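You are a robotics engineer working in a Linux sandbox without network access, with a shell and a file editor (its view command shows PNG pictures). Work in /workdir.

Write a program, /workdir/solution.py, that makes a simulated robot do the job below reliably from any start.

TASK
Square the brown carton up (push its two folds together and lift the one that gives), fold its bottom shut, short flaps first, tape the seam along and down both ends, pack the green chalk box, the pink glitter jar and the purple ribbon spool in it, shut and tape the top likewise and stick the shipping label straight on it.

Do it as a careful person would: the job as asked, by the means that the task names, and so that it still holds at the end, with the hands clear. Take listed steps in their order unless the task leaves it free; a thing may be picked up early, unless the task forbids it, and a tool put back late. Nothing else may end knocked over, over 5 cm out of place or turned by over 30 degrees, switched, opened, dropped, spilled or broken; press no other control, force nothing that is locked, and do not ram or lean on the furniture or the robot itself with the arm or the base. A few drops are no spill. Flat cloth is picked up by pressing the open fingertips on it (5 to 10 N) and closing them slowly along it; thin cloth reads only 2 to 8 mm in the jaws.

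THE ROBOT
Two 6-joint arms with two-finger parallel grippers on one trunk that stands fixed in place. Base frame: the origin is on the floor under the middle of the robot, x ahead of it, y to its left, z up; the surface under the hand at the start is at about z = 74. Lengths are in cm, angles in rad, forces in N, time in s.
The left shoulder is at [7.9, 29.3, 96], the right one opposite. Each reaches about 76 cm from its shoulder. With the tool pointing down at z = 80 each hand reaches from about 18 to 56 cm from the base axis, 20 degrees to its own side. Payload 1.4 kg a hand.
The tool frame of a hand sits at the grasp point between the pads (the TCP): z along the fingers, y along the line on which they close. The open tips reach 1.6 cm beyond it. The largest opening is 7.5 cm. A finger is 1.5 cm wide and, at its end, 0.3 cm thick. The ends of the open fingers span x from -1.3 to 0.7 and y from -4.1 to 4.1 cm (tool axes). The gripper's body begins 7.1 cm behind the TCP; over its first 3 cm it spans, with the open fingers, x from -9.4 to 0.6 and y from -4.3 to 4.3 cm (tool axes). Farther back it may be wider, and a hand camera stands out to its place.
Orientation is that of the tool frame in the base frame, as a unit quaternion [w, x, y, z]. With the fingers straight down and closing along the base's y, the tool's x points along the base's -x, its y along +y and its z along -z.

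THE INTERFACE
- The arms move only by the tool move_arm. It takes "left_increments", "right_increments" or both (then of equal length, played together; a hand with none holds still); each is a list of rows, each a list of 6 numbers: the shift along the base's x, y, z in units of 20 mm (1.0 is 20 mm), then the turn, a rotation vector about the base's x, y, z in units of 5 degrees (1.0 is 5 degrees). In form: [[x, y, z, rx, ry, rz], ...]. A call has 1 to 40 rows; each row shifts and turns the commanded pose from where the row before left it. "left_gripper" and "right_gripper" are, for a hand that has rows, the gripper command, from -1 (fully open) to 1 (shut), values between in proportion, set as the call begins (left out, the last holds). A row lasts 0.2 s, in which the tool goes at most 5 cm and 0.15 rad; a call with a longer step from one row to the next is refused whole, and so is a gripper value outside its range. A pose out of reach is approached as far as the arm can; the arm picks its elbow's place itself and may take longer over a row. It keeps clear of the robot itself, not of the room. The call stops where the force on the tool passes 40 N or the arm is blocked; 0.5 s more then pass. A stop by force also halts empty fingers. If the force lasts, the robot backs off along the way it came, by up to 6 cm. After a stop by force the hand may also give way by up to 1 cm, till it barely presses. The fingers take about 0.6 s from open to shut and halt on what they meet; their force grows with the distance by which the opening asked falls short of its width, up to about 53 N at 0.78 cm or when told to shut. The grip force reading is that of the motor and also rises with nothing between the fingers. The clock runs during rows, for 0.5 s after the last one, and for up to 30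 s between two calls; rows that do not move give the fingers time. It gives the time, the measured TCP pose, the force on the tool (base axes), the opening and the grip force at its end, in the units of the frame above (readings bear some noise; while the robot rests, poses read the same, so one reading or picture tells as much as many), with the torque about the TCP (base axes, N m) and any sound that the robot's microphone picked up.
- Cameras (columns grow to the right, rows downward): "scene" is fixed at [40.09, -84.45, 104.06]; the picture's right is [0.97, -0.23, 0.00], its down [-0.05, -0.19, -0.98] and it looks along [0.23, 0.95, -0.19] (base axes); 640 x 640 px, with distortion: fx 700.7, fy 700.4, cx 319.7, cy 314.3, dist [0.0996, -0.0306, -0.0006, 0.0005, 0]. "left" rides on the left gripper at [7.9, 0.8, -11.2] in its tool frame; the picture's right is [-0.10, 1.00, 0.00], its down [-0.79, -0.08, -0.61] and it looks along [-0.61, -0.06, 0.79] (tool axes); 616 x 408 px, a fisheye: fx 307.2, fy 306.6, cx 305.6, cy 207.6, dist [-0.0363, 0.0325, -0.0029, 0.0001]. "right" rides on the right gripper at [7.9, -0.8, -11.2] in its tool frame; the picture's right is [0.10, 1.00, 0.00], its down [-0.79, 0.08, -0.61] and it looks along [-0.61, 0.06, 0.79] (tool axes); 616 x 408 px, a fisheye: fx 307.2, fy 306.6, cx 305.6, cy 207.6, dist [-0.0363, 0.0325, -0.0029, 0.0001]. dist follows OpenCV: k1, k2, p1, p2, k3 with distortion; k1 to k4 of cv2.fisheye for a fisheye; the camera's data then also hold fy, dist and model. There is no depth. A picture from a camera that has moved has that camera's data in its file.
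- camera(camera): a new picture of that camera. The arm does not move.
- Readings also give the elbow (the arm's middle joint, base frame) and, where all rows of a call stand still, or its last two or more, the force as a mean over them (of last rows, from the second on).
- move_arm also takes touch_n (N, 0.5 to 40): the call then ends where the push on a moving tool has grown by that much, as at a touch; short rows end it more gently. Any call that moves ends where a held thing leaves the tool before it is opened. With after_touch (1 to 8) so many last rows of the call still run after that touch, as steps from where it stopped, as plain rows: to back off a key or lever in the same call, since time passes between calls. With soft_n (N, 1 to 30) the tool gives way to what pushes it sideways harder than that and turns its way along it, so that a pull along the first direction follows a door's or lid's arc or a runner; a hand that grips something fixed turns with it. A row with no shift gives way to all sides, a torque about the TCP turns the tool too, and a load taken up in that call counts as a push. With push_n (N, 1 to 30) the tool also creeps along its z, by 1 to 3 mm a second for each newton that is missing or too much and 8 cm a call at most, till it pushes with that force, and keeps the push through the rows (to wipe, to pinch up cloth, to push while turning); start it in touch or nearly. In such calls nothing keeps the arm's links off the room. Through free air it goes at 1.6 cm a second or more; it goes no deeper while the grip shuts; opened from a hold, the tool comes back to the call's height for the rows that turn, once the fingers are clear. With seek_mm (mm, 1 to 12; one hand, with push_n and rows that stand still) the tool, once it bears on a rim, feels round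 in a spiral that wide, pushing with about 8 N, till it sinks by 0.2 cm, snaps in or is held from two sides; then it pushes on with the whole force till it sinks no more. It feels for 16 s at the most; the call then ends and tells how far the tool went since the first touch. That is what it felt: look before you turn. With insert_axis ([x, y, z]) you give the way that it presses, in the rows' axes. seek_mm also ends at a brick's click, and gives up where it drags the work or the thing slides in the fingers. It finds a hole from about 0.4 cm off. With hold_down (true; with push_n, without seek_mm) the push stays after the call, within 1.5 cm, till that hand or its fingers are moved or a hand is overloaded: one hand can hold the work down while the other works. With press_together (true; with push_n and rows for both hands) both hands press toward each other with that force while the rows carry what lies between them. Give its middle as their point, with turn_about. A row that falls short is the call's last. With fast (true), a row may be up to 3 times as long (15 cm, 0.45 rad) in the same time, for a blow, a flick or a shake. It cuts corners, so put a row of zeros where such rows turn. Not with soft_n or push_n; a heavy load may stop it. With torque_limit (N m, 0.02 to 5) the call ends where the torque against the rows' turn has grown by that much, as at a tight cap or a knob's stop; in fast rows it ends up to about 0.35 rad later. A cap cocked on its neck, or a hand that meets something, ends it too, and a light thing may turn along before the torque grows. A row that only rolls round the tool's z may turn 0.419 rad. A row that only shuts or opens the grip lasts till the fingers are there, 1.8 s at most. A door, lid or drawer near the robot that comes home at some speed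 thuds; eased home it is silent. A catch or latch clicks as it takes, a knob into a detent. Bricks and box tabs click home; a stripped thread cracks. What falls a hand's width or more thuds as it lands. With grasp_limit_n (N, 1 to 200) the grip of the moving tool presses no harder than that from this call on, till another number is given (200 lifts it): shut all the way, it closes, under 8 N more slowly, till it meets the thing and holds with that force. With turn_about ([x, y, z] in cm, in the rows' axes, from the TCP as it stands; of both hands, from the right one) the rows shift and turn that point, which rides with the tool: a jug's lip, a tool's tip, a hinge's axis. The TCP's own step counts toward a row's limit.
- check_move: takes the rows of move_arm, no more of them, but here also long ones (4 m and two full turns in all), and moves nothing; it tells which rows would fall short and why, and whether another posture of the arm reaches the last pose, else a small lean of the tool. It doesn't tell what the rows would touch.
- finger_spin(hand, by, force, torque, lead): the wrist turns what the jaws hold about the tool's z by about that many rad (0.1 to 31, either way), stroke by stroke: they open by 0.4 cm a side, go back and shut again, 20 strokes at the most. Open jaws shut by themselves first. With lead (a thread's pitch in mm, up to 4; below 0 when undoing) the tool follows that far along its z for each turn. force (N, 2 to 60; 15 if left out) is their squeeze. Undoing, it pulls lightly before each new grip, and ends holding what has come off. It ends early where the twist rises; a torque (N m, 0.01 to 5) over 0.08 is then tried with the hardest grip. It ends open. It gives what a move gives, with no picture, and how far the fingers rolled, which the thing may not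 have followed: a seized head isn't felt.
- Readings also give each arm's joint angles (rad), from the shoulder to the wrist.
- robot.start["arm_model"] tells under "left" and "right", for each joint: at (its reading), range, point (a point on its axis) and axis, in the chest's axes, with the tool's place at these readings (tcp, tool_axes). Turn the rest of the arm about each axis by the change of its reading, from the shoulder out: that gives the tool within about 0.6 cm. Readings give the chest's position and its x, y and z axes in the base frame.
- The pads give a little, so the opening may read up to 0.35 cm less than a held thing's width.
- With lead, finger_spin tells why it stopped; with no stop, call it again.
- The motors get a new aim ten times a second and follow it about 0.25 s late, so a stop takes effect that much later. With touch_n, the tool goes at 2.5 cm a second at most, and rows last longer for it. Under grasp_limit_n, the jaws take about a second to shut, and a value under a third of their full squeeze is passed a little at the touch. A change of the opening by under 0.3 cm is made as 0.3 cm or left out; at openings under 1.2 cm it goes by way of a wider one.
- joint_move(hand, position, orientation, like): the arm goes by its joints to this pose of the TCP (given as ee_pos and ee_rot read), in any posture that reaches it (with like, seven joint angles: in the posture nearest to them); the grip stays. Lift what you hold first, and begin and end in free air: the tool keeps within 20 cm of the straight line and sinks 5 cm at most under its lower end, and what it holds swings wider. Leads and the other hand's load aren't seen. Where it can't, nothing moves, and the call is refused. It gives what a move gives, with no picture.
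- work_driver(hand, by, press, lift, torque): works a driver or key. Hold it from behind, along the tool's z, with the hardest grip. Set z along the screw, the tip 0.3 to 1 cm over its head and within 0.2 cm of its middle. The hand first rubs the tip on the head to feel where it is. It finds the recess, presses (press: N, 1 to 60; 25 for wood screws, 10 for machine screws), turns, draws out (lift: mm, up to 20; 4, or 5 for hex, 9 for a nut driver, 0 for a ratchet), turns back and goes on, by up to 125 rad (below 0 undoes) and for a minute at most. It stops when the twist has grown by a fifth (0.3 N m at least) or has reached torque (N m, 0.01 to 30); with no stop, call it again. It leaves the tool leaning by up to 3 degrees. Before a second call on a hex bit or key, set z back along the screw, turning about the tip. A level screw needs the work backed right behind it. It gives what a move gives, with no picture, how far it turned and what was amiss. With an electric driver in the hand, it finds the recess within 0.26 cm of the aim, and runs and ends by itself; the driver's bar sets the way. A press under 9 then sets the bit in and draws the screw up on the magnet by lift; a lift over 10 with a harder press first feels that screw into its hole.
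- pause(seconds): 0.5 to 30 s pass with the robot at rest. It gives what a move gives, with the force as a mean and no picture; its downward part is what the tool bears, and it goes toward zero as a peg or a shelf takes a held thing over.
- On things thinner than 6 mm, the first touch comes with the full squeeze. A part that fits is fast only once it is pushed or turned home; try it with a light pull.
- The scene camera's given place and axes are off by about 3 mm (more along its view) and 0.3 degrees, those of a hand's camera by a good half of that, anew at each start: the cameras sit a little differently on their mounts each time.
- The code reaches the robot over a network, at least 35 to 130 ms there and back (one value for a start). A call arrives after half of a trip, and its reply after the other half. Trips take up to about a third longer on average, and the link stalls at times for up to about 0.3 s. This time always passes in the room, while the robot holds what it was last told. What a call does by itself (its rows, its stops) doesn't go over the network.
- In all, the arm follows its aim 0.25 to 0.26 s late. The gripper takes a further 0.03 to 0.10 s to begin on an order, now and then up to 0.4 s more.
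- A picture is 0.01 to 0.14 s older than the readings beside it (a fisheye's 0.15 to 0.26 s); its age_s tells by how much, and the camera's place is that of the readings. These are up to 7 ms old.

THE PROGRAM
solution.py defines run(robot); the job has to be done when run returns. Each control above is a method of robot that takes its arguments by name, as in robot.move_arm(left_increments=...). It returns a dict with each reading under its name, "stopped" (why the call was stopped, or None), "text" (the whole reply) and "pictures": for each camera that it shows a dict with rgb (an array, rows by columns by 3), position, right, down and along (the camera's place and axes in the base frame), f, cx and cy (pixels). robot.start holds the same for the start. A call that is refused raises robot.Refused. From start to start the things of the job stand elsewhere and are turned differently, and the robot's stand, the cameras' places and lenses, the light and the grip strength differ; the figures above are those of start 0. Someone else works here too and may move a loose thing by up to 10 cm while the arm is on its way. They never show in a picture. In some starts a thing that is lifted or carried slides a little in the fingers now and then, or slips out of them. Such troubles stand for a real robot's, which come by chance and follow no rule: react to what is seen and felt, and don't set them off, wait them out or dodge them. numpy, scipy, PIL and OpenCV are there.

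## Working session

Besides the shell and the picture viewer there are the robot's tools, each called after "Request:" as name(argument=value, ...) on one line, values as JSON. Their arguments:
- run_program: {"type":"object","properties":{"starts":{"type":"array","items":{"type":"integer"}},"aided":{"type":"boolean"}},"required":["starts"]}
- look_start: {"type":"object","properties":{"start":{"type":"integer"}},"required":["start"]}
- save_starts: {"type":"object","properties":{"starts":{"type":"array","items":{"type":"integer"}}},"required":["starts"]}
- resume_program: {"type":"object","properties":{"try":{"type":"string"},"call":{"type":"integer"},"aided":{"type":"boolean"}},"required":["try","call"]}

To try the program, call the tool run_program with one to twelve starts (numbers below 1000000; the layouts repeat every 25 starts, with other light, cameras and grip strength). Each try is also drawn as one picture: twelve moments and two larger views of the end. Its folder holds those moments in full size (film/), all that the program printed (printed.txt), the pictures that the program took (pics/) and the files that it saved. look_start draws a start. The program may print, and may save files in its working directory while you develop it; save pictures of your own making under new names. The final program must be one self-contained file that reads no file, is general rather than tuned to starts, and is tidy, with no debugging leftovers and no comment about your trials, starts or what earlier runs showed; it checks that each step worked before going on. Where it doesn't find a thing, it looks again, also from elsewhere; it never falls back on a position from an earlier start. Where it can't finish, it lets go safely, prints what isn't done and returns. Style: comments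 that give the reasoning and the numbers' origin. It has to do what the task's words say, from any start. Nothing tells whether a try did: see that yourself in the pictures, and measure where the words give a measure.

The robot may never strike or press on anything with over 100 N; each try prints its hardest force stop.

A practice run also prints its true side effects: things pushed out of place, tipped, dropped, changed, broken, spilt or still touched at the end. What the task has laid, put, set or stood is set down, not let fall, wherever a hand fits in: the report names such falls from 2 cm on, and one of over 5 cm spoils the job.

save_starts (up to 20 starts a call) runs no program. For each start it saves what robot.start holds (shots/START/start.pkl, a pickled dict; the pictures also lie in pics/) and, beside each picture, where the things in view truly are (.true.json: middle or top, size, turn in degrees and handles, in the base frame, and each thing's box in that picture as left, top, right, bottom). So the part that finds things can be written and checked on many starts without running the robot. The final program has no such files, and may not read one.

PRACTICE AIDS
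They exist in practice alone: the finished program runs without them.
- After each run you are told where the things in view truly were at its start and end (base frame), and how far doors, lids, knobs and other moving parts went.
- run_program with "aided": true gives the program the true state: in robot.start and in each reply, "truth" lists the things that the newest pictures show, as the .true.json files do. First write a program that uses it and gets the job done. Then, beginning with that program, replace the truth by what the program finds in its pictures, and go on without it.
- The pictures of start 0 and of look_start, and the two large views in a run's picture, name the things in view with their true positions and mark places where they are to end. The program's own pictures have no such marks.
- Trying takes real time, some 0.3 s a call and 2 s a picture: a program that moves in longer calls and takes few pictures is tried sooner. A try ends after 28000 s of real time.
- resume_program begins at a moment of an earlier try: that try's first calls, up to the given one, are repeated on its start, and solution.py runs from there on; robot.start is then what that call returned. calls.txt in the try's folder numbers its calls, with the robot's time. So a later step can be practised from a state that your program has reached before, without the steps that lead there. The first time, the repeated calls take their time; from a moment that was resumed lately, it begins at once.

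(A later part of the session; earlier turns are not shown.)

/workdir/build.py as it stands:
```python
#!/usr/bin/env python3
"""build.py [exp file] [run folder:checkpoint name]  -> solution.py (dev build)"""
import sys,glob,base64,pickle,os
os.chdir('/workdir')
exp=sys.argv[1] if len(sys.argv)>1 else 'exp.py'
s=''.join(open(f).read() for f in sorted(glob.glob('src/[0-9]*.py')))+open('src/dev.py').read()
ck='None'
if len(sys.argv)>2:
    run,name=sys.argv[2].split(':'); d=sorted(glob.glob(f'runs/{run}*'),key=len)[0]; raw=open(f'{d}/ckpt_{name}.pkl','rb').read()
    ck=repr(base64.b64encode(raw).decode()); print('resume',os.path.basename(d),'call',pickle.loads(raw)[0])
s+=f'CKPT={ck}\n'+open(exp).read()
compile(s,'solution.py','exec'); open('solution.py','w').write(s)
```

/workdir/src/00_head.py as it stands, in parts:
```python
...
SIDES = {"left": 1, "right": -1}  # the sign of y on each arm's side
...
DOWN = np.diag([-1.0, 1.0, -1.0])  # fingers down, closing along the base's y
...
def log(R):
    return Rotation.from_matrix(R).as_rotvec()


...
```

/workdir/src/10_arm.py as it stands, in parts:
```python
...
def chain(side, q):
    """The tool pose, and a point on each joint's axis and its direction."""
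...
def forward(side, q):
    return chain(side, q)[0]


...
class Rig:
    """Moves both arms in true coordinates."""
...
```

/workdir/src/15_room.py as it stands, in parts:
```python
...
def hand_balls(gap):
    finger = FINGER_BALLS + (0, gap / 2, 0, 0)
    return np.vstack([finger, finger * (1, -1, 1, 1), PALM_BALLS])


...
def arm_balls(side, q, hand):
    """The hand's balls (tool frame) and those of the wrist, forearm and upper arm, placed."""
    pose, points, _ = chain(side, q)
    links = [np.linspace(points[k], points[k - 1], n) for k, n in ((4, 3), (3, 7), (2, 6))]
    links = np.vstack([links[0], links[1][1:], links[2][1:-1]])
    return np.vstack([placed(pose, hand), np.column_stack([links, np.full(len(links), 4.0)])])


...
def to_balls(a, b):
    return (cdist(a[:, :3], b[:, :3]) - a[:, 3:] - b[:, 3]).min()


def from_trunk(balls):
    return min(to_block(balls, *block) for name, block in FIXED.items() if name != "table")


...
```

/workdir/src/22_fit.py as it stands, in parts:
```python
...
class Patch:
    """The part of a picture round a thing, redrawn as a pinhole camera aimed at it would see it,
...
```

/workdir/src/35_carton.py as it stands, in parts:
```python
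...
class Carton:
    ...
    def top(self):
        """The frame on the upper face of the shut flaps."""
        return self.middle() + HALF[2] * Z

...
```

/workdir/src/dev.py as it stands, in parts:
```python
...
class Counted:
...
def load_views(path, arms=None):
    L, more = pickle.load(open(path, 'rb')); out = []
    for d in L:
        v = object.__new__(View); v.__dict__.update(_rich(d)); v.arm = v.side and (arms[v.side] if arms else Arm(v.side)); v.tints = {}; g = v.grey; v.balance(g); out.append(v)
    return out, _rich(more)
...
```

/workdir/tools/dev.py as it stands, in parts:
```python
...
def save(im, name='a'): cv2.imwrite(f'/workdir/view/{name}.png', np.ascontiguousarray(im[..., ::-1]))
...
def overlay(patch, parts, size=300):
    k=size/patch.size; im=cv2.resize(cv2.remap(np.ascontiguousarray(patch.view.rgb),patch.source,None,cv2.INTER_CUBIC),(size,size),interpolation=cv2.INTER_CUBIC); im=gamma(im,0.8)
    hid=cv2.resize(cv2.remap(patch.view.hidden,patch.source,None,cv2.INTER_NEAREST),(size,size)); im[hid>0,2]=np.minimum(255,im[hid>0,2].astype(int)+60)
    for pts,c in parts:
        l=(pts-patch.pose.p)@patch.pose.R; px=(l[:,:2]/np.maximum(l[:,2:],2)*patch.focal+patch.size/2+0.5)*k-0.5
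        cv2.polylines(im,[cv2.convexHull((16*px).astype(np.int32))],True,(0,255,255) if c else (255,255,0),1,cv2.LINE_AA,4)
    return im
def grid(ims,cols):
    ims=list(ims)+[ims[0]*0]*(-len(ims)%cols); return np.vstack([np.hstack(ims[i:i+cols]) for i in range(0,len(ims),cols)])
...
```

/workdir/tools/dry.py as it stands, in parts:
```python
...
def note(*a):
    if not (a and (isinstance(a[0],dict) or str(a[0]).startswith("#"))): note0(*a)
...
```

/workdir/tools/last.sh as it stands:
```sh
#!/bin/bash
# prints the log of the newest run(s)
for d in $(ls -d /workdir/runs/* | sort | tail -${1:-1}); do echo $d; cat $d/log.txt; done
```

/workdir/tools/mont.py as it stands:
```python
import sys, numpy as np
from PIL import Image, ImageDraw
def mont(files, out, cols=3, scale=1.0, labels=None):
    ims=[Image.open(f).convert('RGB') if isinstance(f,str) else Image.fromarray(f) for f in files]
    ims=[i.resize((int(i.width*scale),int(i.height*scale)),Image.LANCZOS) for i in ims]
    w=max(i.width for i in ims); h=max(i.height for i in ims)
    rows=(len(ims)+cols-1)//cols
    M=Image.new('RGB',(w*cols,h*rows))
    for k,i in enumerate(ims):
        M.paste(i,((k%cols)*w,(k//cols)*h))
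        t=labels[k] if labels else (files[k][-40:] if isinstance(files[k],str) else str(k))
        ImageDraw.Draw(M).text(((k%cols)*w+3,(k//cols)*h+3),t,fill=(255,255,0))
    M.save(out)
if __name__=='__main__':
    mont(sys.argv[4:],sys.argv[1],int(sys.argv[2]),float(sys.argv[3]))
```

```bash
cd /workdir; tools/last.sh 3 | grep -v "^  sees" | cut -c1-190
```

```text
/workdir/runs/068_start13
===== 0 find the things
calibration 20 0.41 [ 47.2 -12.7  84.4]
offset [-1.2 -0.   0. ]
CKPT 1 39 73.3
===== 1 make room
  place to fold and tape [ 47.5 -17.  131. ] 1.04
  place to pack [40. -4. 50.] 1.18
  stand 20 84 right [105, -1]
  place to square the carton [ 48.  -25.   84.4] 0.9
  place to lay the gun [ 53. -66.  12.] 1.12
  place to lay the gun aside [ 59. -69.  12.] 0.84
  hover gun [0.4 0.3 0.7] 0.8
#50 gun r tip 42.1 -45.9 75.1 lag 0.1 -0.2 0.1 (0 0 0) F (-2 2 2) g 2.19
    gun centre off -0.7 -0.2 -0.2 yaw -9.0 tilt 1
    gun centre off -1.1 -0.1 -0.2 yaw 12.0 tilt 0
CKPT 2 64 141.4
===== 2 square the carton
  #69 flat [ 47.3 -12.7  84.3] err [ 0. -0.  0.] 2
  #83 flat [ 48.2 -23.8  84.3] err [0.2 0.1 0.7] 2
#91 table l tip 50.1 -6.1 74.1 lag 0.1 -0.4 0.9 (0 0 0) F (-6 3 4) g 0.0
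#91 table r tip 46.6 -42.2 74.0 lag 0.2 -0.2 0.8 (-1 0 0) F (-3 1 4) g 0.57
{'left': array([17.8, -0.2,  0.1]), 'right': array([-18.4,  -0.3,  -0. ])}
#92 touch l tip 50.1 -6.2 74.2 lag 0.2 -0.2 0.6 (0 0 0) F (2 0 0) g 0.0
#92 touch r tip 46.9 -40.9 74.1 lag 0.3 -0.9 0.4 (-1 -1 -1) F (6 -10 1) g 0.59
{'left': array([17.7, -0.2,  0.2]), 'right': array([-17.1,  -0.4,   0.1])}
#93 push l tip 50.5 -6.3 74.2 lag 0.6 -0.1 0.6 (0 -1 1) F (5 16 1) g 0.0
#93 push r tip 47.0 -40.8 74.0 lag 0.5 0.0 0.5 (-1 -1 0) F (-5 -12 4) g 0.51
{'left': array([17.7, -0.6,  0.2]), 'right': array([-17.1,  -0.5,  -0. ])}
#94 arc 10 l tip 50.6 -6.2 74.2 lag 0.7 -0.0 0.5 (0 -2 0) F (1 19 0) g 0.0
#94 arc 10 r tip 46.2 -40.7 75.0 lag -0.3 -0.1 -0.7 (0 0 0) F (-4 -17 -1) g 0.49
      wall 5.9 B 0,-,0,0 T 0,-,0,0
#95 arc 22 l tip 50.5 -6.3 74.2 lag 0.5 -0.1 0.5 (0 -2 0) F (8 11 -2) g 0.0
#95 arc 22 r tip 46.2 -40.1 77.9 lag -0.4 -0.2 -0.5 (0 0 0) F (1 -18 1) g 0.51
      wall 18.0 B 0,-,0,0 T 0,-,0,0
#96 arc 40 l tip 50.4 -6.4 74.3 lag 0.5 -0.2 0.6 (0 -1 0) F (-5 12 2) g 0.0
#96 arc 40 r tip 46.7 -38.0 81.7 lag -0.1 -0.4 -0.1 (-1 0 0) F (0 -14 2) g 0.57
      wall 35.5 B 0,-,0,0 T 0,-,0,0
#97 arc 60 l tip 50.3 -6.3 74.2 lag 0.3 -0.1 0.6 (0 -1 0) F (0 4 3) g 0.0
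#97 arc 60 r tip 47.3 -34.4 85.2 lag 0.2 -0.5 0.5 (0 0 -1) F (5 -10 3) g 0.59
      wall 56.0 B 0,-,0,0 T 0,-,0,0
#98 arc 90 l tip 50.2 -6.3 74.2 lag 0.3 -0.1 0.6 (0 -1 0) F (-3 3 3) g 0.0
#98 arc 90 r tip 48.3 -26.4 87.6 lag 0.4 0.5 1.1 (2 -1 0) F (4 -5 4) g 0.62
      wall 92.3 B 0,-,0,0 T 0,-,0,0
#100 arc 91 l tip 50.2 -6.4 74.2 lag 0.3 -0.2 0.6 (-1 -1 0) F (-1 2 4) g 0.0
#100 arc 91 r tip 48.0 -26.0 86.7 lag 0.1 -0.3 -0.3 (-2 0 0) F (-1 -1 6) g 3.54
      wall 98.1 B 0,-,0,0 T 0,-,0,0
#101 arc 102 l tip 50.2 -6.4 74.2 lag 0.3 -0.2 0.6 (-1 -1 0) F (1 0 3) g 0.0
#101 arc 102 r tip 48.1 -22.7 85.9 lag -0.2 0.3 -0.9 (-1 0 1) F (4 -1 8) g 3.56
      wall 113.5 B 0,-,0,0 T 0,-,0,0
#104 arc 124 l tip 50.7 2.1 83.2 lag -0.0 0.3 -0.4 (1 0 0) F (0 0 -2) g 0.0
#104 arc 124 r tip 48.3 -18.5 83.4 lag -0.4 -0.4 -1.3 (-2 1 0) F (0 -1 4) g 3.54
      wall 133.7 B 0,-,0,0 T 0,-,0,0
#106 arc 85 l tip 50.8 2.1 83.4 lag 0.1 0.3 -0.3 (1 0 0) F (0 0 -1) g 0.0
#106 arc 85 r tip 47.9 -28.0 87.0 lag 0.1 0.1 -0.0 (0 0 0) F (-6 3 0) g 3.51
      wall 92.4 B 0,-,0,0 T 0,-,0,0
  #112 SEE 49.0 -16.4 81.7 L sh -4 (0 5 0 -5) q 0.96 | err 0.0 0.2 0.1 -0 wall 92.2 B 0,0,0,0 T 0,0,-,0
CKPT 3 112 246.1
===== 3 stand it up
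  stand 20 84 right [105, -1]
  confirm [-0.2 -0.1  0. ] 0.96 0.96
#117 shut r tip 42.2 -15.7 90.5 lag 0.1 0.1 0.4 (0 -1 -1) F (1 0 -2) g 0.27
  #127 SEE 47.6 -16.0 131.0 S sh 2 (0 5 0 0) q 0.95 | err 0.2 0.1 0.0 1 wall 86.2 B 0,0,0,0 T 0,0,1,-
CKPT 4 127 281.7
===== 4 fold its bottom
  confirm [ 0.  -0.2  0.1] 0.96 0.96
  #132 9 behind 0.1 -0.1 F 3.1 2.9 box 47.6 -16.1 86.2 yaw 132 z (0 0 -10) wall 88.0 B 12,11,0,0 T 0,0,1,-
  #133 25 behind 0.2 1.0 F 3.3 4.1 box 47.7 -16.1 86.1 yaw 132 z (0 0 -10) wall 88.5 B 25,15,0,0 T 0,0,1,-
  #134 45 behind 0.2 0.4 F 3.6 4.6 box 47.7 -16.1 86.1 yaw 132 z (0 0 -10) wall 88.5 B 46,41,0,0 T 0,0,1,-
  #135 70 behind -0.1 -0.3 F 3.5 4.2 box 47.7 -16.1 86.1 yaw 132 z (0 0 -10) wall 88.5 B 81,74,0,0 T 0,0,1,-
  #136 105 behind -0.2 -0.3 F 3.3 3.9 box 47.7 -16.1 86.1 yaw 132 z (0 0 -10) wall 88.5 B 118,107,0,0 T 0,0,1,-
  #137 150 behind 0.6 -0.5 F 4.0 3.3 box 47.6 -16.1 86.1 yaw 132 z (0 0 -10) wall 88.6 B 153,155,0,0 T 0,0,1,-
  #145 SEE 47.7 -16.0 131.6 S sh -1 (90 90 0 0) q 0.94 | err 0.0 0.1 0.0 1 wall 88.5 B 92,94,0,0 T 0,-,1,0
  confirm [ 0.  -0.2 -0.2] 0.95 0.95
#150 shut l tip 48.1 -5.7 96.2 lag 0.1 -0.1 0.0 (0 0 0) F (-2 2 0) g 0.27
  #152  box 47.4 -16.1 86.2 yaw 132 z (0 0 -10) wall 88.8 B 92,94,0,78 T 0,-,1,0
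  #160 SEE 47.5 -16.2 130.8 S sh -1 (90 90 5 40) q 0.95 | err 0.1 -0.0 0.0 1 wall 88.7 B 92,94,0,42 T 0,-,1,0
  confirm [ 0.  -0.2  0.1] 0.97 0.96
#165 shut l tip 37.5 -15.0 96.1 lag -0.0 -0.0 -0.1 (0 0 -1) F (-1 3 0) g 0.27
  #167  box 47.1 -16.4 86.2 yaw 130 z (0 0 -10) wall 89.0 B 92,94,75,42 T 0,-,0,1
  #175 SEE 47.4 -16.5 129.5 S sh -1 (90 90 45 40) q 0.95 | err 0.1 0.0 0.0 1 wall 88.4 B 92,94,40,42 T 0,0,0,-
CKPT 5 175 378.3
===== 5 tape its bottom
  hover gun [0.1 0.3 0.4] 0.73
#188 gun r tip 39.8 -69.6 75.0 lag 0.1 -0.2 0.1 (0 0 0) F (1 0 4) g 2.19
    gun centre off -0.8 -0.5 -0.1 yaw 11.0 tilt 1
  confirm [ 0.  -0.2 -0.4] 0.96 0.95
#196 down l tip 45.2 -14.3 92.5 lag 0.1 -0.5 0.7 (-1 -1 0) F (1 -1 13) g 4.51
  #196  box 47.3 -16.3 86.1 yaw 130 z (0 0 -10) wall 88.2 B 92,94,90,90 T 0,-,0,-
    gun centre off -1.0 -0.2 0.1 yaw 101.0 tilt 95
#200 -11.5 -4.1 -10.0 0.0 0.0 at -11.8 0.0 -4.1 box 0.2 -0.0 -5.3
#201 -11.5 -4.1 -10.0 3.5 0.0 at -11.5 0.0 -4.1 box 0.2 -0.0 -5.3
#202 -11.5 -0.9 -10.0 3.5 0.0 at -11.4 0.0 -1.3 box 0.2 -0.0 -5.3
#203 -11.5 -0.5 -10.0 3.5 0.0 at -10.8 0.0 -0.2 box 0.2 -0.0 -5.3
#204 -11.5 -0.1 -10.0 3.5 0.0 at -7.0 0.7 0.4 box 0.2 -0.0 -5.3
#205 -4.0 1.2 -10.0 0.3 5.0 at -4.0 0.3 0.7 box 0.2 -0.0 -5.3
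  !! margin 207 left -0.0 [ 0.6  1.2  0.2  1.1  0.6 -0.9]
#211 2.0 1.2 20.0 0.3 5.0 at 2.5 0.1 0.8 box 0.2 -0.0 -5.3
#212 9.5 1.2 55.0 0.3 5.0 at 8.5 0.8 1.0 box 0.2 -0.1 -5.3
#213 10.2 1.2 55.0 0.3 5.0 at 8.7 1.3 1.0 box 0.2 -0.1 -5.3
#214 10.8 1.2 55.0 0.3 5.0 at 8.8 1.5 1.0 box 0.2 -0.1 -5.3
  STOP 215 row 2 (row 2: the arm would meet the other arm; short by 0.3 cm and 0.0 rad)
TROUBLE row 2 (row 2: the arm would meet the other arm; short by 0.3 cm and 0.0 rad) ['tape:tape_seam(rig, carton)', 'tape_seam:if roll(x, ROLLER, 55, 0.3, 5)[2] < 0.3:', 'roll:rig.go("right
/workdir/runs/068_start16
===== 0 find the things
calibration 20 0.47 [ 54.5 -20.9 155.7]
offset [-1.  1.  0.]
CKPT 1 39 73.4
===== 1 make room
  place to fold and tape [ 47.5 -17.  131. ] 1.11
  place to pack [40. -2. 60.] 0.98
  stand 29 84 right [105, -1]
  place to square the carton [ 42. -16.  92.] 0.67
  hover chalk box [-0.   0.   0.1] 0.78
#47 chalk box l tip 44.4 8.7 74.9 lag -0.2 0.1 0.0 (0 0 0) F (-1 1 4) g 5.2
    chalk box in box 19.3 0.6 28.0 tilt 0 in hand -2.6 0.3 1.5
  moves chalk box left [ 46.6   7.7 -24.8] [38. 32.  0.] 3
  hover ribbon spool [-0.2  0.4  0. ] 0.62
#64 ribbon spool l tip 59.4 -2.9 74.8 lag -0.1 -0.0 -0.1 (0 0 0) F (0 0 1) g 4.96
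    ribbon spool in box 2.8 1.0 23.4 tilt 1 in hand -0.8 0.0 1.2
  moves ribbon spool left [59.4 -2.8  0. ] [48. 38.  0.] 3
  place to lay the gun [ 62.  -56.9  24. ] 1.07
CKPT 2 73 157.4
===== 2 square the carton
  #78 flat [ 54.6 -20.8 155.5] err [-0.  -0.1  0.3] 2
  #92 flat [ 43.8 -16.5 155.2] err [-0.2  0.1  0.8] 2
  STOP 105 row 8 (row 8: the arm would meet the other arm; short by 2.6 cm and 0.122 rad)
TROUBLE row 8 (row 8: the arm would meet the other arm; short by 2.6 cm and 0.122 rad) ['square:if alike(measure_flat(rig), self.squaring, 1.8, 6)', 'measure_flat:views = [view for side in S
/workdir/runs/068_start8
===== 0 find the things
calibration 17 0.48 [ 47.6 -22.5  89.4]
offset [ 0.6 -0.5  0. ]
CKPT 1 39 69.5
===== 1 make room
  place to fold and tape [ 47.5 -18.5 135. ] 1.03
  place to pack [38. -4. 40.] 1.03
  stand 44 86 right [105, -1]
  place to square the carton [ 42.  -25.   89.4] 0.96
  hover ribbon spool [-0.8 -0.1  0. ] 0.55
#47 ribbon spool r tip 65.4 0.8 74.7 lag 0.0 0.2 -0.1 (0 0 0) F (-3 -2 1) g 4.75
    ribbon spool in box 23.6 1.0 23.2 tilt 0 in hand -0.9 0.1 1.3
  moves ribbon spool right [65.2  0.5  0. ] [36. 32. 40.] 3
  place to lay the gun [ 65.  -59.9  24. ] 1.11
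  place to lay the gun aside [ 59. -66.  12.] 1.07
  hover gun [0.6 0.5 1.6] 0.78
#66 gun r tip 44.8 -58.2 74.9 lag 0.0 0.1 -0.0 (0 0 0) F (0 -1 1) g 2.18
    gun centre off -0.4 -0.5 0.2 yaw 10.0 tilt 1
    gun centre off -0.5 -0.7 0.0 yaw 13.0 tilt 1
CKPT 2 78 166.5
===== 2 square the carton
  #83 flat [ 47.5 -22.3  89. ] err [ 0.2  0.1 -1. ] 2
  #97 flat [ 44.5 -24.8  87.3] err [ 0.1  0.1 -0.4] 2
  #112 flat [ 43.5 -25.2  89.6] err [ 0.1  0.1 -0.4] 2
#118 table l tip 43.8 -7.0 73.9 lag 0.1 -0.1 0.7 (-1 0 0) F (-3 2 3) g 0.0
#118 table r tip 43.6 -43.6 74.4 lag 0.2 -0.2 1.2 (0 0 0) F (-5 4 5) g 0.59
{'left': array([18.1, -0.1, -0.1]), 'right': array([-18.4,  -0.2,   0.4])}
#119 touch l tip 43.7 -7.2 73.9 lag 0.0 -0.1 0.5 (-1 0 0) F (0 1 -1) g 0.0
#119 touch r tip 43.8 -42.0 74.5 lag 0.4 -0.9 0.4 (-1 -1 -1) F (3 -5 1) g 0.6
{'left': array([18. , -0. , -0.1]), 'right': array([-16.8,  -0.4,   0.5])}
#120 push l tip 43.7 -7.3 74.0 lag 0.1 -0.1 0.6 (-1 0 0) F (-3 18 2) g 0.0
#120 push r tip 43.9 -41.8 74.4 lag 0.5 0.2 0.6 (0 0 0) F (1 -15 4) g 0.49
{'left': array([17.9, -0.1,  0. ]), 'right': array([-16.6,  -0.5,   0.4])}
#121 arc 10 l tip 43.8 -7.2 73.9 lag 0.2 -0.0 0.5 (-1 0 0) F (-3 20 0) g 0.0
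#121 arc 10 r tip 43.3 -41.9 75.8 lag -0.1 -0.1 -0.4 (0 0 0) F (3 -18 -2) g 0.49
      wall 7.1 B 0,-,0,0 T 0,-,0,0
#122 arc 22 l tip 43.7 -7.4 73.9 lag 0.1 -0.2 0.5 (-1 0 0) F (0 16 1) g 0.0
#122 arc 22 r tip 43.3 -41.2 78.3 lag -0.1 -0.2 -0.4 (0 0 1) F (3 -19 1) g 0.51
      wall 17.8 B 0,-,0,0 T 0,-,0,0
#123 arc 40 l tip 43.7 -7.5 74.0 lag 0.1 -0.3 0.6 (0 0 0) F (-1 9 0) g 0.0
#123 arc 40 r tip 43.4 -39.3 82.1 lag -0.0 -0.6 -0.2 (-1 0 0) F (5 -16 2) g 0.56
      wall 34.9 B 0,-,0,0 T 0,-,0,0
#124 arc 60 l tip 43.8 -7.5 74.0 lag 0.1 -0.3 0.5 (0 -1 0) F (0 3 4) g 0.0
#124 arc 60 r tip 43.5 -35.7 85.4 lag 0.1 -0.7 0.4 (-1 0 -1) F (5 -9 4) g 0.59
      wall 54.7 B 0,-,0,0 T 0,-,0,0
#125 arc 90 l tip 43.8 -7.5 74.0 lag 0.1 -0.3 0.6 (-1 -1 0) F (-1 1 4) g 0.0
#125 arc 90 r tip 43.8 -27.5 88.0 lag 0.2 0.5 1.2 (3 0 -1) F (4 -4 4) g 0.62
      wall 91.9 B 0,-,0,0 T 0,-,0,0
#127 arc 91 l tip 43.9 -7.5 74.0 lag 0.2 -0.3 0.6 (-1 -1 0) F (-2 2 4) g 0.0
#127 arc 91 r tip 43.7 -27.1 87.2 lag 0.2 -0.3 -0.3 (-2 -1 1) F (2 -2 10) g 3.58
      wall 98.0 B 0,-,0,0 T 0,-,1,0
#128 arc 102 l tip 43.9 -7.5 74.0 lag 0.2 -0.3 0.6 (-1 -1 0) F (-2 1 4) g 0.0
#128 arc 102 r tip 43.4 -23.9 86.4 lag -0.1 0.2 -0.7 (0 0 1) F (4 -2 7) g 3.58
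      wall 111.6 B 0,-,0,0 T 0,-,1,0
#131 arc 124 l tip 43.5 1.0 83.1 lag -0.2 0.2 -0.3 (1 1 0) F (0 0 -3) g 0.0
#131 arc 124 r tip 43.3 -19.6 84.1 lag -0.3 -0.4 -1.0 (-1 1 0) F (0 0 5) g 3.56
      wall 131.5 B 0,-,0,0 T 0,-,1,0
#133 arc 85 l tip 43.5 1.1 83.2 lag -0.2 0.2 -0.2 (1 1 0) F (0 1 0) g 0.0
#133 arc 85 r tip 43.5 -29.4 87.4 lag 0.0 -0.2 -0.0 (-1 0 0) F (-4 3 0) g 3.52
      wall 89.7 B 0,-,0,0 T 0,-,1,0
  #139 SEE 43.9 -17.7 88.5 L sh 1 (0 5 5 0) q 0.95 | err -0.0 0.2 0.0 0 wall 89.5 B 0,0,0,0 T 0,0,1,0
CKPT 3 139 292.0
===== 3 stand it up
  stand 35 86 right [105, -1]
  confirm [-0.2 -0.1  0.3] 0.98 0.97
#144 shut r tip 37.8 -17.9 91.4 lag 0.5 -0.1 0.8 (0 -2 -1) F (-1 0 1) g 0.27
  #154 SEE 48.1 -17.3 136.7 S sh 5 (0 5 0 0) q 0.92 | err 0.3 0.2 0.0 0 wall 84.7 B 0,0,0,-4 T 0,0,1,-
CKPT 4 154 325.4
===== 4 fold its bottom
  !! margin 155 right -0.01 [ 0.1  0.8  0.5  1.5  1.3 -0.9]
  confirm [-0.2  0.2  0.1] 0.93 0.91
  #159 9 behind 0.1 -0.2 F 3.1 2.8 box 47.9 -17.3 86.1 yaw 137 z (0 0 -10) wall 88.2 B 10,8,0,-4 T 0,0,1,-
  #160 25 behind 0.1 0.9 F 3.3 3.8 box 48.0 -17.4 86.1 yaw 137 z (0 0 -10) wall 88.9 B 24,12,0,-4 T 0,0,1,-
  #161 45 behind 0.2 1.5 F 3.5 5.6 box 48.0 -17.4 86.1 yaw 138 z (0 0 -10) wall 88.8 B 44,24,0,-4 T 0,0,1,-
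  #162 45 behind 0.2 0.6 F 3.8 6.3 box 48.0 -17.4 86.1 yaw 138 z (0 0 -10) wall 88.8 B 44,36,0,-4 T 0,0,1,-
  #163 70 behind 0.0 -0.9 F 3.8 5.3 box 47.9 -17.4 86.1 yaw 138 z (0 0 -10) wall 88.8 B 75,83,0,-4 T 0,0,1,-
  #164 105 behind -0.4 -0.6 F 3.3 4.5 box 47.9 -17.4 86.1 yaw 138 z (0 0 -10) wall 88.8 B 118,117,0,-4 T 0,0,1,-
  #165 150 behind 0.5 -0.6 F 3.9 3.7 box 47.9 -17.4 86.1 yaw 138 z (0 0 -10) wall 89.2 B 153,165,0,-4 T 0,0,1,-
  #173 SEE 48.1 -17.1 136.9 S sh 0 (90 90 0 0) q 0.94 | err -0.1 0.4 0.0 1 wall 89.4 B 92,99,0,-4 T 0,0,1,-
  confirm [ 0.  -0.   0.4] 0.94 0.94
#178 shut l tip 47.4 -6.7 96.0 lag -0.1 0.1 -0.3 (0 0 0) F (-2 2 1) g 0.26
  #180  box 47.9 -17.3 86.1 yaw 138 z (0 0 -10) wall 88.0 B 92,99,0,76 T 0,-,1,0
  #188 SEE 47.9 -17.3 136.3 S sh 2 (90 90 5 40) q 0.94 | err 0.0 0.0 0.0 2 wall 87.3 B 92,99,0,41 T 0,-,1,0
  confirm [-0.1  0.   1.3] 0.94 0.94
#193 shut l tip 37.7 -16.9 96.0 lag -0.0 -0.0 -0.2 (0 0 0) F (-2 1 0) g 0.26
  #195  box 47.8 -17.2 86.2 yaw 137 z (0 0 -10) wall 87.3 B 92,99,76,41 T 0,-,0,1
  #203 SEE 47.9 -17.3 136.3 S sh 3 (90 90 45 40) q 0.94 | err 0.0 0.1 0.0 1 wall 87.4 B 92,99,41,41 T 0,-,0,1
CKPT 5 203 421.0
===== 5 tape its bottom
  hover gun [0.2 0.  0.9] 0.71
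#214 gun r tip 39.6 -67.2 74.8 lag -0.1 0.0 -0.1 (0 0 0) F (1 -2 2) g 2.18
    gun centre off 0.1 -0.1 0.2 yaw 12.0 tilt 1
  !! margin 217 left -0.03 [0.8 1.1 0.2 1.2 1.6 0.1]
  confirm [-0.2  0.1  0.8] 0.95 0.94
  !! margin 219 left 0.01 [0.8 1.  0.3 1.2 1.6 0.1]
#222 down l tip 45.1 -15.0 93.0 lag -0.2 -0.2 1.2 (-1 -1 0) F (-1 2 12) g 4.47
  #222  box 47.9 -17.3 86.1 yaw 138 z (0 0 -10) wall 87.5 B 92,99,81,83 T 0,-,1,-
    gun centre off -0.7 0.1 0.2 yaw 131.0 tilt 91
#226 -11.5 -4.1 -10.0 0.0 0.0 at -11.4 0.2 -4.0 box -0.0 0.1 -5.3
#227 -11.5 -4.1 -10.0 3.5 0.0 at -11.2 0.1 -4.1 box -0.0 0.1 -5.3
#228 -11.5 -0.9 -10.0 3.5 0.0 at -11.2 0.2 -1.1 box 0.0 0.1 -5.3
#229 -11.5 -0.5 -10.0 3.5 0.0 at -11.1 0.2 -0.7 box 0.0 0.1 -5.3
#230 -11.5 -0.1 -10.0 3.5 0.0 at -10.8 0.1 -0.0 box 0.0 0.1 -5.3
#231 -11.5 0.3 -10.0 3.5 0.0 at -9.1 0.2 1.0 box 0.0 0.1 -5.3
  SOUND 232 ['snap, rip, rip']
#232 -4.0 1.2 -10.0 0.3 5.0 at -4.0 0.3 1.0 box 0.0 0.1 -5.3
#238 2.0 1.2 20.0 0.3 5.0 at 2.5 0.4 0.9 box 0.0 0.1 -5.3
#239 9.5 1.2 55.0 0.3 5.0 at 9.5 0.4 0.7 box 0.0 0.1 -5.3
#240 10.2 1.2 55.0 0.3 5.0 at 11.4 0.3 -0.9 box 0.0 0.1 -5.3
#241 11.5 -1.0 55.0 -3.5 0.0 at 9.4 1.0 0.4 box 0.0 0.1 -5.3
#242 11.5 -4.1 55.0 -3.5 0.3 at 8.1 0.7 0.4 box 0.0 0.1 -5.3
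#243 11.5 -4.1 27.0 -3.5 0.0 at 7.2 -1.1 0.3 box 0.0 0.1 -5.3
#244 11.5 -4.1 27.0 0.0 0.0 at 10.2 -2.4 0.4 box 0.0 0.1 -5.3
#245 14.5 -4.1 27.0 0.0 0.0 at 14.7 -0.1 -3.8 box 0.0 0.1 -5.3
#246 15.5 3.0 27.0 0.0 0.0 at 15.5 0.2 3.0 box 0.0 0.1 -5.3
    gun centre off 0.1 -0.2 0.3 yaw 13.0 tilt 0
  #258 SEE 48.0 -17.3 137.8 S sh 4 (90 10 80 100) q 0.84 | err 0.1 0.1 0.0 -0 wall 87.6 B 92,99,90,91 T 0,-,1,1
CKPT 6 258 549.2
===== 6 turn it over
  confirm [-0.2 -0.   0.4] 0.97 0.96
  #262 z 85.6 box 47.7 -17.2 86.1 yaw 137 z (0 0 -10) wall 87.6 B 92,99,90,91 T 0,-,1,1
  #263 z 85.6 box 47.7 -17.2 86.2 yaw 137 z (0 0 -10) wall 87.6 B 92,99,90,90 T 0,-,1,1
  #264 z 91.8 box 45.0 -20.6 86.8 yaw 135 z (-7 -7 1) wall 87.6 B 92,98,90,90 T 0,-,1,1
  #265 z 91.8 box 49.5 -16.6 87.3 yaw 134 z (-7 -7 1) wall 87.6 B 91,98,90,90 T 0,-,1,1
  #266 z 85.5 box 49.8 -16.2 81.4 yaw 134 z (-7 -7 0) wall 87.6 B 91,98,90,90 T 0,-,1,1
  #267 z 85.5 box 49.7 -16.2 81.3 yaw 133 z (-7 -7 0) wall 87.6 B 91,98,90,90 T 0,-,1,1
  #273 SEE 49.8 -16.3 132.3 L sh -4 (0 0 5 0) q 0.95 | err 0.2 0.1 0.0 1 wall 87.6 B 91,-,90,90 T 0,0,1,1
  confirm [-0.1  0.   0.7] 0.98 0.97
  #277 z 81.6 box 49.5 -15.9 81.3 yaw 133 z (-7 -7 0) wall 87.6 B 91,-,90,90 T 0,0,1,1
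  #278 z 81.6 box 49.5 -15.9 81.4 yaw 133 z (-7 -7 0) wall 87.6 B 91,-,90,90 T 0,0,1,1
  #279 z 87.2 box 49.5 -16.2 85.3 yaw 133 z (-7 -6 4) wall 87.6 B 90,-,90,90 T 1,0,1,1
  #280 z 87.2 box 46.3 -19.2 83.1 yaw 131 z (3 3 9) wall 87.6 B 90,-,90,90 T 2,0,1,1
  #281 z 83.0 box 47.7 -18.0 79.2 yaw 131 z (0 0 10) wall 87.6 B 90,-,90,90 T 2,0,1,1
  #282 z 83.0 box 47.5 -17.9 79.2 yaw 131 z (0 0 10) wall 87.5 B 90,-,90,90 T 2,0,1,1
  #288 SEE 47.6 -18.1 130.6 S sh -4 (0 0 0 0) q 0.93 | err 0.2 -0.1 -0.1 1 wall 87.5 B 90,-,90,90 T 2,0,1,1
CKPT 7 288 612.1
===== 7 pack it
  confirm [-0.2  0.2 -0.1] 0.89 0.87
  !! margin 293 right 0.01 [0.8 1.  0.6 1.5 1.5 0.1]
  #301 SEE 38.2 -4.0 39.5 S sh -4 (0 0 0 0) q 0.93 | err -0.0 0.1 -0.1 0 wall 87.5 B -,96,90,90 T 1,0,1,-1
  hover chalk box [-0.  -0.2 -0.7] 0.68
#308 chalk box l tip 44.6 21.5 74.5 lag -0.3 -0.1 -0.2 (0 0 0) F (0 0 2) g 5.17
    chalk box in box 22.3 17.8 1.2 tilt 0 in hand -2.1 1.0 0.2
  confirm [-0.1  0.2  0.7] 0.89 0.87
#315 in l tip 34.0 -9.2 78.8 lag 0.8 -1.0 1.4 (-2 -2 0) F (-2 2 3) g 5.17
  #315  box 38.3 -4.1 79.4 yaw 40 z (0 0 10) wall 87.5 B 90,96,90,90 T -,0,0,-1
    chalk box in box -4.5 -1.0 5.1 tilt 3 in hand -1.8 0.2 0.4
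    chalk box in box -4.4 -1.1 1.9 tilt 0 in hand -9.0 1.1 16.9
  #322 SEE 38.5 -3.7 39.4 S sh -4 (5 0 0 -5) q 0.88 | err -0.4 0.0 -0.1 1 wall 87.5 B -,90,90,90 T 1,0,-1,-1
  hover glitter jar [0.3 0.  0. ] 0.52
#328 glitter jar l tip 37.2 14.7 75.6 lag -0.3 -0.1 -0.3 (0 1 0) F (-1 1 2) g 4.47
    glitter jar in box 11.1 15.3 1.8 tilt 0 in hand 0.2 0.3 1.5
  confirm [-0.2 -0.1  0.4] 0.81 0.79
#336 in l tip 42.4 -2.8 78.6 lag -0.1 0.1 -0.1 (0 0 0) F (2 -1 1) g 4.47
  #336  box 38.2 -4.0 79.2 yaw 40 z (0 0 10) wall 87.5 B 90,90,90,90 T 1,-,-1,-1
    glitter jar in box 3.3 -1.2 4.7 tilt 13 in hand -0.7 -0.6 1.2
    glitter jar in box 2.4 -1.6 2.4 tilt 8 in hand -6.5 -4.4 18.2
  #343 SEE 38.4 -3.8 39.3 S sh -3 (5 0 0 0) q 0.87 | err -0.3 -0.0 -0.1 1 wall 87.5 B 90,90,-,90 T 1,0,-1,-1
  hover ribbon spool [  1.   -0.5 -40. ] 0.66
  hover ribbon spool [ 0.2 -0.1  0. ] 0.63
#358 ribbon spool l tip 37.2 32.7 75.0 lag -0.1 0.2 -0.2 (0 0 0) F (-1 0 2) g 5.03
    ribbon spool in box 21.6 29.6 1.4 tilt 0 in hand -0.8 -1.3 0.9
  confirm [-0.2 -0.   1.4] 0.81 0.8
#366 in l tip 44.0 -0.1 79.5 lag 0.2 -0.8 1.5 (-2 -1 0) F (0 0 5) g 5.03
  #366  box 38.2 -4.0 79.2 yaw 40 z (0 0 10) wall 87.5 B 90,90,90,90 T 1,0,-3,-1
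    ribbon spool in box 6.3 -0.2 5.9 tilt 5 in hand -0.5 -0.6 0.9
    ribbon spool in box 8.0 0.5 3.3 tilt 90 in hand -6.1 -1.7 16.7
  #373 SEE 38.4 -3.8 39.1 S sh -4 (5 0 0 0) q 0.86 | err -0.3 0.0 -0.1 1 wall 87.5 B 90,90,-,90 T 1,0,-1,-1
CKPT 8 373 773.2
===== 8 fold its top
  confirm [-0.1  0.   0.8] 0.79 0.79
  #386 SEE 44.1 -12.3 96.2 S sh -2 (5 0 0 0) q 0.91 | err -0.1 0.3 -0.1 1 wall 87.5 B -,90,90,90 T 1,0,-1,0
  confirm [-0.2  0.1  1.1] 0.67 0.64
  #399 SEE 46.9 -19.3 134.7 S sh -4 (5 0 -5 0) q 0.86 | err 0.1 0.1 -0.0 1 wall 87.5 B 90,-,90,90 T 1,0,-1,0
  confirm [-0.4  0.3  0.2] 0.78 0.75
  #404 9 behind -0.0 -0.3 F 3.0 2.7 box 46.6 -19.4 79.2 yaw 135 z (0 0 10) wall 87.5 B 90,90,-,90 T 10,8,-1,0
  #405 25 behind 0.1 0.8 F 3.1 3.7 box 46.7 -19.4 79.2 yaw 135 z (0 0 10) wall 87.5 B 90,90,-,90 T 24,11,-1,0
  #406 45 behind 0.1 1.5 F 3.3 5.5 box 46.7 -19.4 79.2 yaw 135 z (0 0 10) wall 87.5 B 90,90,90,- T 45,23,-1,0
  #407 45 behind 0.1 0.6 F 3.4 6.2 box 46.7 -19.4 79.2 yaw 135 z (0 0 10) wall 87.5 B 90,90,-,90 T 45,35,-1,0
  #408 70 behind -0.1 -0.3 F 3.3 5.9 box 46.7 -19.4 79.2 yaw 135 z (0 0 10) wall 87.5 B 90,90,-,90 T 75,74,-1,0
  #409 105 behind -0.0 -0.6 F 3.3 5.1 box 46.7 -19.4 79.2 yaw 135 z (0 0 10) wall 87.5 B 90,90,-,90 T 112,117,-1,0
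  #410 150 behind 2.1 -0.4 F 5.3 4.6 box 46.7 -19.4 79.2 yaw 134 z (0 0 10) wall 87.5 B 90,90,90,90 T 132,162,-,0
  STOP 411 stopped in row 3 (left hand): the arm was blocked (hand on something outside); the commanded pose is now the measured one
TROUBLE stopped in row 3 (left hand): the arm was blocked (hand on something outside); the commanded pose is now the measured one ['fold:fold_short(rig, carton)', 'fold_short:rig.play({side:
```

```bash
cd /workdir
grep -h "down\|SOUND\|box 4" runs/062_start8/log.txt runs/063_start8/log.txt runs/046_start8/log.txt | cut -c1-150 | tail -22; tail -4 runs/068_start13/calls.txt | cut -c1-300; ls runs/068_start13/film runs/068_start8/*.pkl | tr '\n' ' '
cat > /tmp/t6.py <<'E'
exec(open('/workdir/tools/dev.py').read())
V,M=load_views('/workdir/runs/068_start8/tape0.pkl'); c=M['carton']
save(grid([overlay(Patch(v,c.top().p,14),[],480) for v in V],3))
E
rm -f view/a.png; python3 /tmp/t6.py
```

```text
  SOUND 311 ['rip']
  #311  box 47.5 -14.8 79.2 yaw 138 z 0.0 0.0 10.0 bT=90 fT=90 lT=92 rT=93 rW=87
  SOUND 312 ['rip, rip, rip']
  SOUND 313 ['rip, rip, rip, rip, rip']
  SOUND 315 ['rip']
  SOUND 316 ['rip, snap, rip']
CKPT down 316 670.2
  SOUND 319 ['snap']
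  #325  box 47.6 -14.8 79.2 yaw 138 z 0.0 0.0 10.0 bT=90 fT=90 lT=92 rT=93 rW=87
  #330  box 47.6 -14.8 79.2 yaw 138 z 0.0 0.0 10.0 bT=90 fT=90 lT=92 rT=93 rW=87
  #135  box 46.1 -12.7 86.1 yaw 133 z -0.0 -0.0 -10.0 bB=90 bT=1 fB=90 fT=0 lB=90 lT=6 rB=91 rW=87
  SOUND 153 ['rip, rip']
  SOUND 156 ['rip, rip']
  #158  box 46.1 -12.8 86.1 yaw 133 z -0.0 -0.0 -10.0 bB=90 bT=1 fB=90 fT=1 lB=90 lT=6 rB=91 rW=87
  #161  box 46.1 -12.8 86.1 yaw 133 z -0.0 -0.0 -10.0 bB=90 bT=1 fB=90 fT=1 lB=90 lT=6 rB=91 rW=87
  SOUND 162 ['rip, rip, rip, rip']
  SOUND 163 ['rip, rip, rip, rip']
  SOUND 165 ['rip']
  SOUND 166 ['rip']
CKPT down 166 315.6
  SOUND 168 ['snap']
  #175  box 46.2 -12.7 86.1 yaw 133 z -0.0 -0.0 -10.0 bB=90 bT=2 fB=90 fT=0 lB=90 lT=6 rB=91 rW=87
212 468.9 s move_arm
213 469.9 s move_arm
214 471.0 s move_arm
215 472.0 s move_arm
runs/068_start8/ckpt_1.pkl runs/068_start8/ckpt_2.pkl runs/068_start8/ckpt_3.pkl runs/068_start8/ckpt_4.pkl runs/068_start8/ckpt_5.pkl runs/068_start8/ckpt_6.pkl runs/068_start8/ckpt_7.pkl runs/068_start8/ckpt_8.pkl runs/068_start8/see_139.pkl runs/068_start8/see_154.pkl runs/068_start8/see_173.pkl runs/068_start8/see_188.pkl runs/068_start8/see_203.pkl runs/068_start8/see_258.pkl runs/068_start8/see_273.pkl runs/068_start8/see_288.pkl runs/068_start8/see_301.pkl runs/068_start8/see_322.pkl runs/068_start8/see_343.pkl runs/068_start8/see_373.pkl runs/068_start8/see_386.pkl runs/068_start8/see_399.pkl runs/068_start8/survey.pkl runs/068_start8/tape0.pkl  runs/068_start13/film: 00_0s.png 01_28s.png 02_56s.png 03_105s.png 04_136s.png 05_166s.png 06_198s.png 07_246s.png 08_289s.png 09_347s.png 10_400s.png 11_472s.png 
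```

View /workdir/view/a.png

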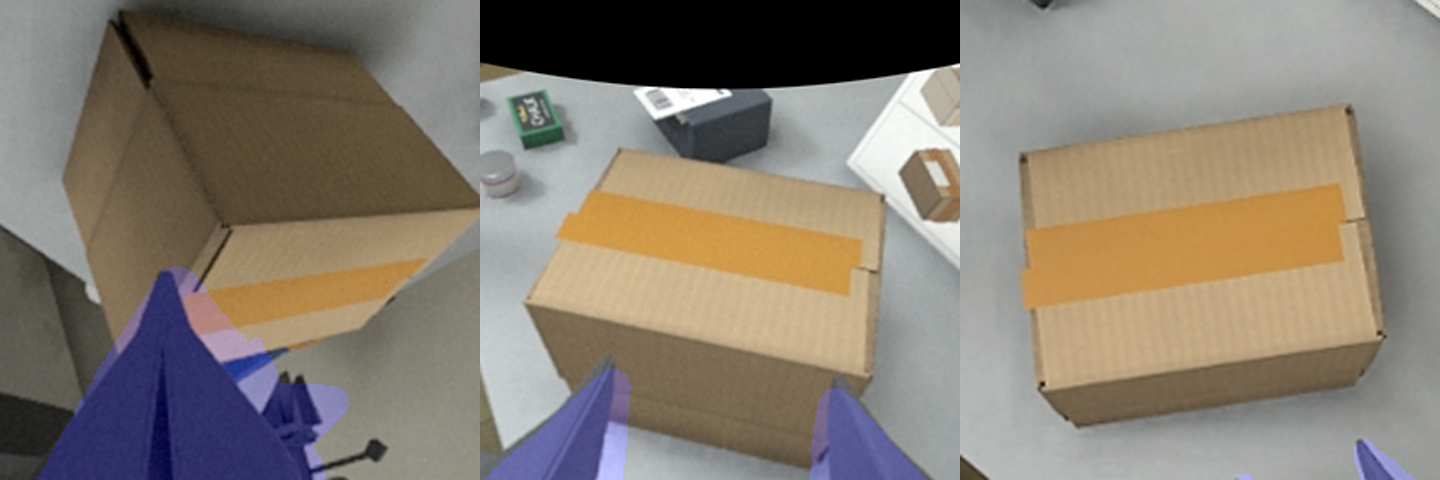

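View /workdir/runs/068_start13/film/11_472s.png

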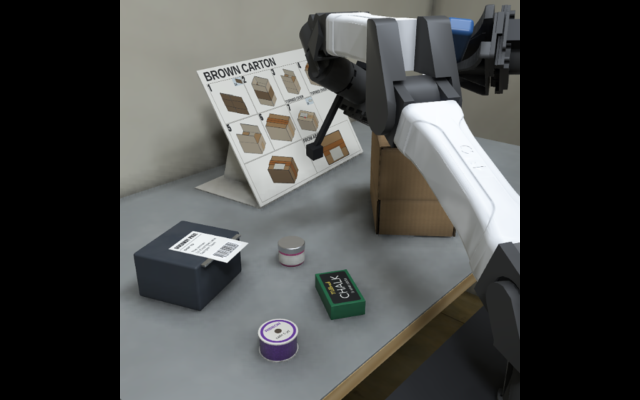

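```bash
cd /workdir; cat > exp.py <<'E'
def experiment(robot):
    rig=Rig(Counted(robot)); rnd=np.random.default_rng(1); out=[]
    def rows(side,qs):
        P=[rig.arms[side].told]+[forward(side,q) for q in qs]
        return [np.r_[(b.p-a.p)/2,np.degrees(log(b.R@a.R.T))/5].tolist() for a,b in zip(P,P[1:])]
    def dist(q):
        return to_balls(arm_balls('left',q['left'],hand_balls(7.5)),arm_balls('right',q['right'],hand_balls(7.5)))
    q0={s:rig.arms[s].read.copy() for s in SIDES}
    def sample(s):
        while True:
            q=rnd.uniform((-0.2,-0.2,0.7,-1.3,0.3,-1.8),(1.2,1.2,2.2,1.3,2.8,1.8)); p,pts,_=chain(s,q)
            B=arm_balls(s,q,hand_balls(7.5))
            if p.p[0]>30 and 80<p.p[2]<110 and from_trunk(B[:-4])>5 and np.degrees(np.linalg.norm(log(p.R@DOWN.T)))<120: return q
    k=0
    while k<260:
        q1={s:sample(s) for s in SIDES}
        at=lambda t:{s:q0[s]+t*(q1[s]-q0[s]) for s in SIDES}
        T=np.linspace(0,1,61); D=np.array([dist(at(t)) for t in T])
        if D.min()>-3: continue
        i1=np.argmax(D<-3); i0=max(np.nonzero(D[:i1]>6)[0],default=0)
        if i0<6: continue
        ts=np.r_[np.linspace(0,T[i0],9)[1:],np.linspace(T[i0],T[i1],31)[1:]]
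        try: r=robot.check_move(**{s+'_increments':rows(s,[at(t)[s] for t in ts]) for s in SIDES})
        except robot.Refused as e: note('ref',e); k+=1; continue
        if k<2: note(r['text'][:900])
        out.append(([at(t) for t in ts],r['text'])); k+=1
    pickle.dump(out,open('cm.pkl','wb'))
E
./build.py
```

```text
(no output)
```

Request:
run_program(starts=[0], aided=true)

```text
start 0: the program ran to its end; ended at 63 s after 260 calls; force stops 0; side effects: none; picture: runs/069_start0/film.png
truly, at the start (base frame, cm): brown carton middle [55.9, -9.8, 74.2], turned -179.0 degrees; green chalk box middle [38.4, 12.1, 75.2], turned -21.0 degrees; brown carton inside top [55.8, -5.4, 81.3], turned -179.0 degrees; pink glitter jar middle [42.3, 25.2, 75.8], turned -174.0 degrees; purple ribbon spool middle [49.7, 12.1, 75.4], turned 71.0 degrees; shipping label middle [58.8, 17.5, 81.5], turned -90.0 degrees; brown carton right wall middle [38.9, -10.3, 74.4], turned to 2.0 degrees (shut 90.0, open 0.0); brown carton back wall middle [41.9, -10.2, 75.1], turned to 178.0 degrees (shut 90.0, open 0.0); brown carton right top flap middle [39.1, -18.5, 74.4], turned to -0.0 degrees (shut 90.0, open 0.0); brown carton right bottom flap middle [38.7, -2.0, 74.4], turned to -0.0 degrees (shut 90.0, open 0.0); brown carton back top flap middle [42.1, -18.8, 75.1], turned to 0.0 degrees (shut 90.0, open 0.0); brown carton back bottom flap middle [41.7, -1.6, 75.1], turned to 0.0 degrees (shut 90.0, open 0.0); label feeder middle [62.1, 17.5, 77.7], turned -90.0 degrees; brown carton front top flap middle [56.1, -18.5, 74.2], turned to 0.0 degrees (shut 90.0, open 0.0); brown carton front bottom flap middle [55.7, -1.2, 74.2], turned to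 0.0 degrees (shut 90.0, open 0.0); brown carton left wall middle [58.9, -9.8, 74.8], turned to 2.0 degrees (shut 90.0, open 0.0)
truly, at the end (base frame, cm): brown carton middle [55.9, -9.8, 74.2], turned -179.0 degrees; green chalk box middle [38.4, 12.1, 75.2], turned -21.0 degrees; brown carton inside top [55.8, -5.4, 81.3], turned -179.0 degrees; pink glitter jar middle [42.3, 25.2, 75.8], turned -174.0 degrees; purple ribbon spool middle [49.7, 12.1, 75.4], turned 71.0 degrees; shipping label middle [58.8, 17.5, 81.5], turned -90.0 degrees; brown carton right wall middle [38.9, -10.3, 74.4], turned to 2.0 degrees (shut 90.0, open 0.0); brown carton back wall middle [41.9, -10.2, 75.1], turned to 178.0 degrees (shut 90.0, open 0.0); brown carton right top flap middle [39.1, -18.5, 74.4], turned to -0.0 degrees (shut 90.0, open 0.0); brown carton right bottom flap middle [38.7, -2.0, 74.4], turned to -0.0 degrees (shut 90.0, open 0.0); brown carton back top flap middle [42.1, -18.8, 75.1], turned to 0.0 degrees (shut 90.0, open 0.0); brown carton back bottom flap middle [41.7, -1.6, 75.1], turned to 0.0 degrees (shut 90.0, open 0.0); label feeder middle [62.1, 17.5, 77.7], turned -90.0 degrees; brown carton front top flap middle [56.1, -18.5, 74.2], turned to 0.0 degrees (shut 90.0, open 0.0); brown carton front bottom flap middle [55.7, -1.2, 74.2], turned to 0.0 degrees (shut 90.0, open 0.0); brown carton left wall middle [58.9, -9.8, 74.8], turned to 2.0 degrees (shut 90.0, open 0.0)
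truly, parts that move: brown carton right wall turns from 90 (shut) to 0 (open) degrees: 2 at the start, 2 to 2 on the way, 2 at the end; brown carton back wall turns from 90 (shut) to 0 (open) degrees: 178 at the start, 178 to 178 on the way, 178 at the end; brown carton right top flap turns from 90 (shut) to 0 (open) degrees: -0 at the start, -0 to -0 on the way, -0 at the end; brown carton right bottom flap turns from 90 (shut) to 0 (open) degrees: -0 at the start, -0 to -0 on the way, -0 at the end; brown carton back top flap turns from 90 (shut) to 0 (open) degrees: 0 at the start, 0 to 0 on the way, 0 at the end; brown carton back bottom flap turns from 90 (shut) to 0 (open) degrees: 0 at the start, 0 to 0 on the way, 0 at the end; brown carton front top flap turns from 90 (shut) to 0 (open) degrees: 0 at the start, 0 to 0 on the way, 0 at the end; brown carton front bottom flap turns from 90 (shut) to 0 (open) degrees: 0 at the start, 0 to 0 on the way, 0 at the end
```

```bash
cd /workdir; tools/last.sh | cut -c1-700 | head -12
```

```text
/workdir/runs/069_start0
every row is in reach
left hand would fall short: row 32 (row 32: the arm would meet the other arm; short by 0.4 cm and 0.0 rad; no clear posture reaches the last pose from here; it does with the tool turned by [-0.244, -0.087, -0.052] rad about the base axes)
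```

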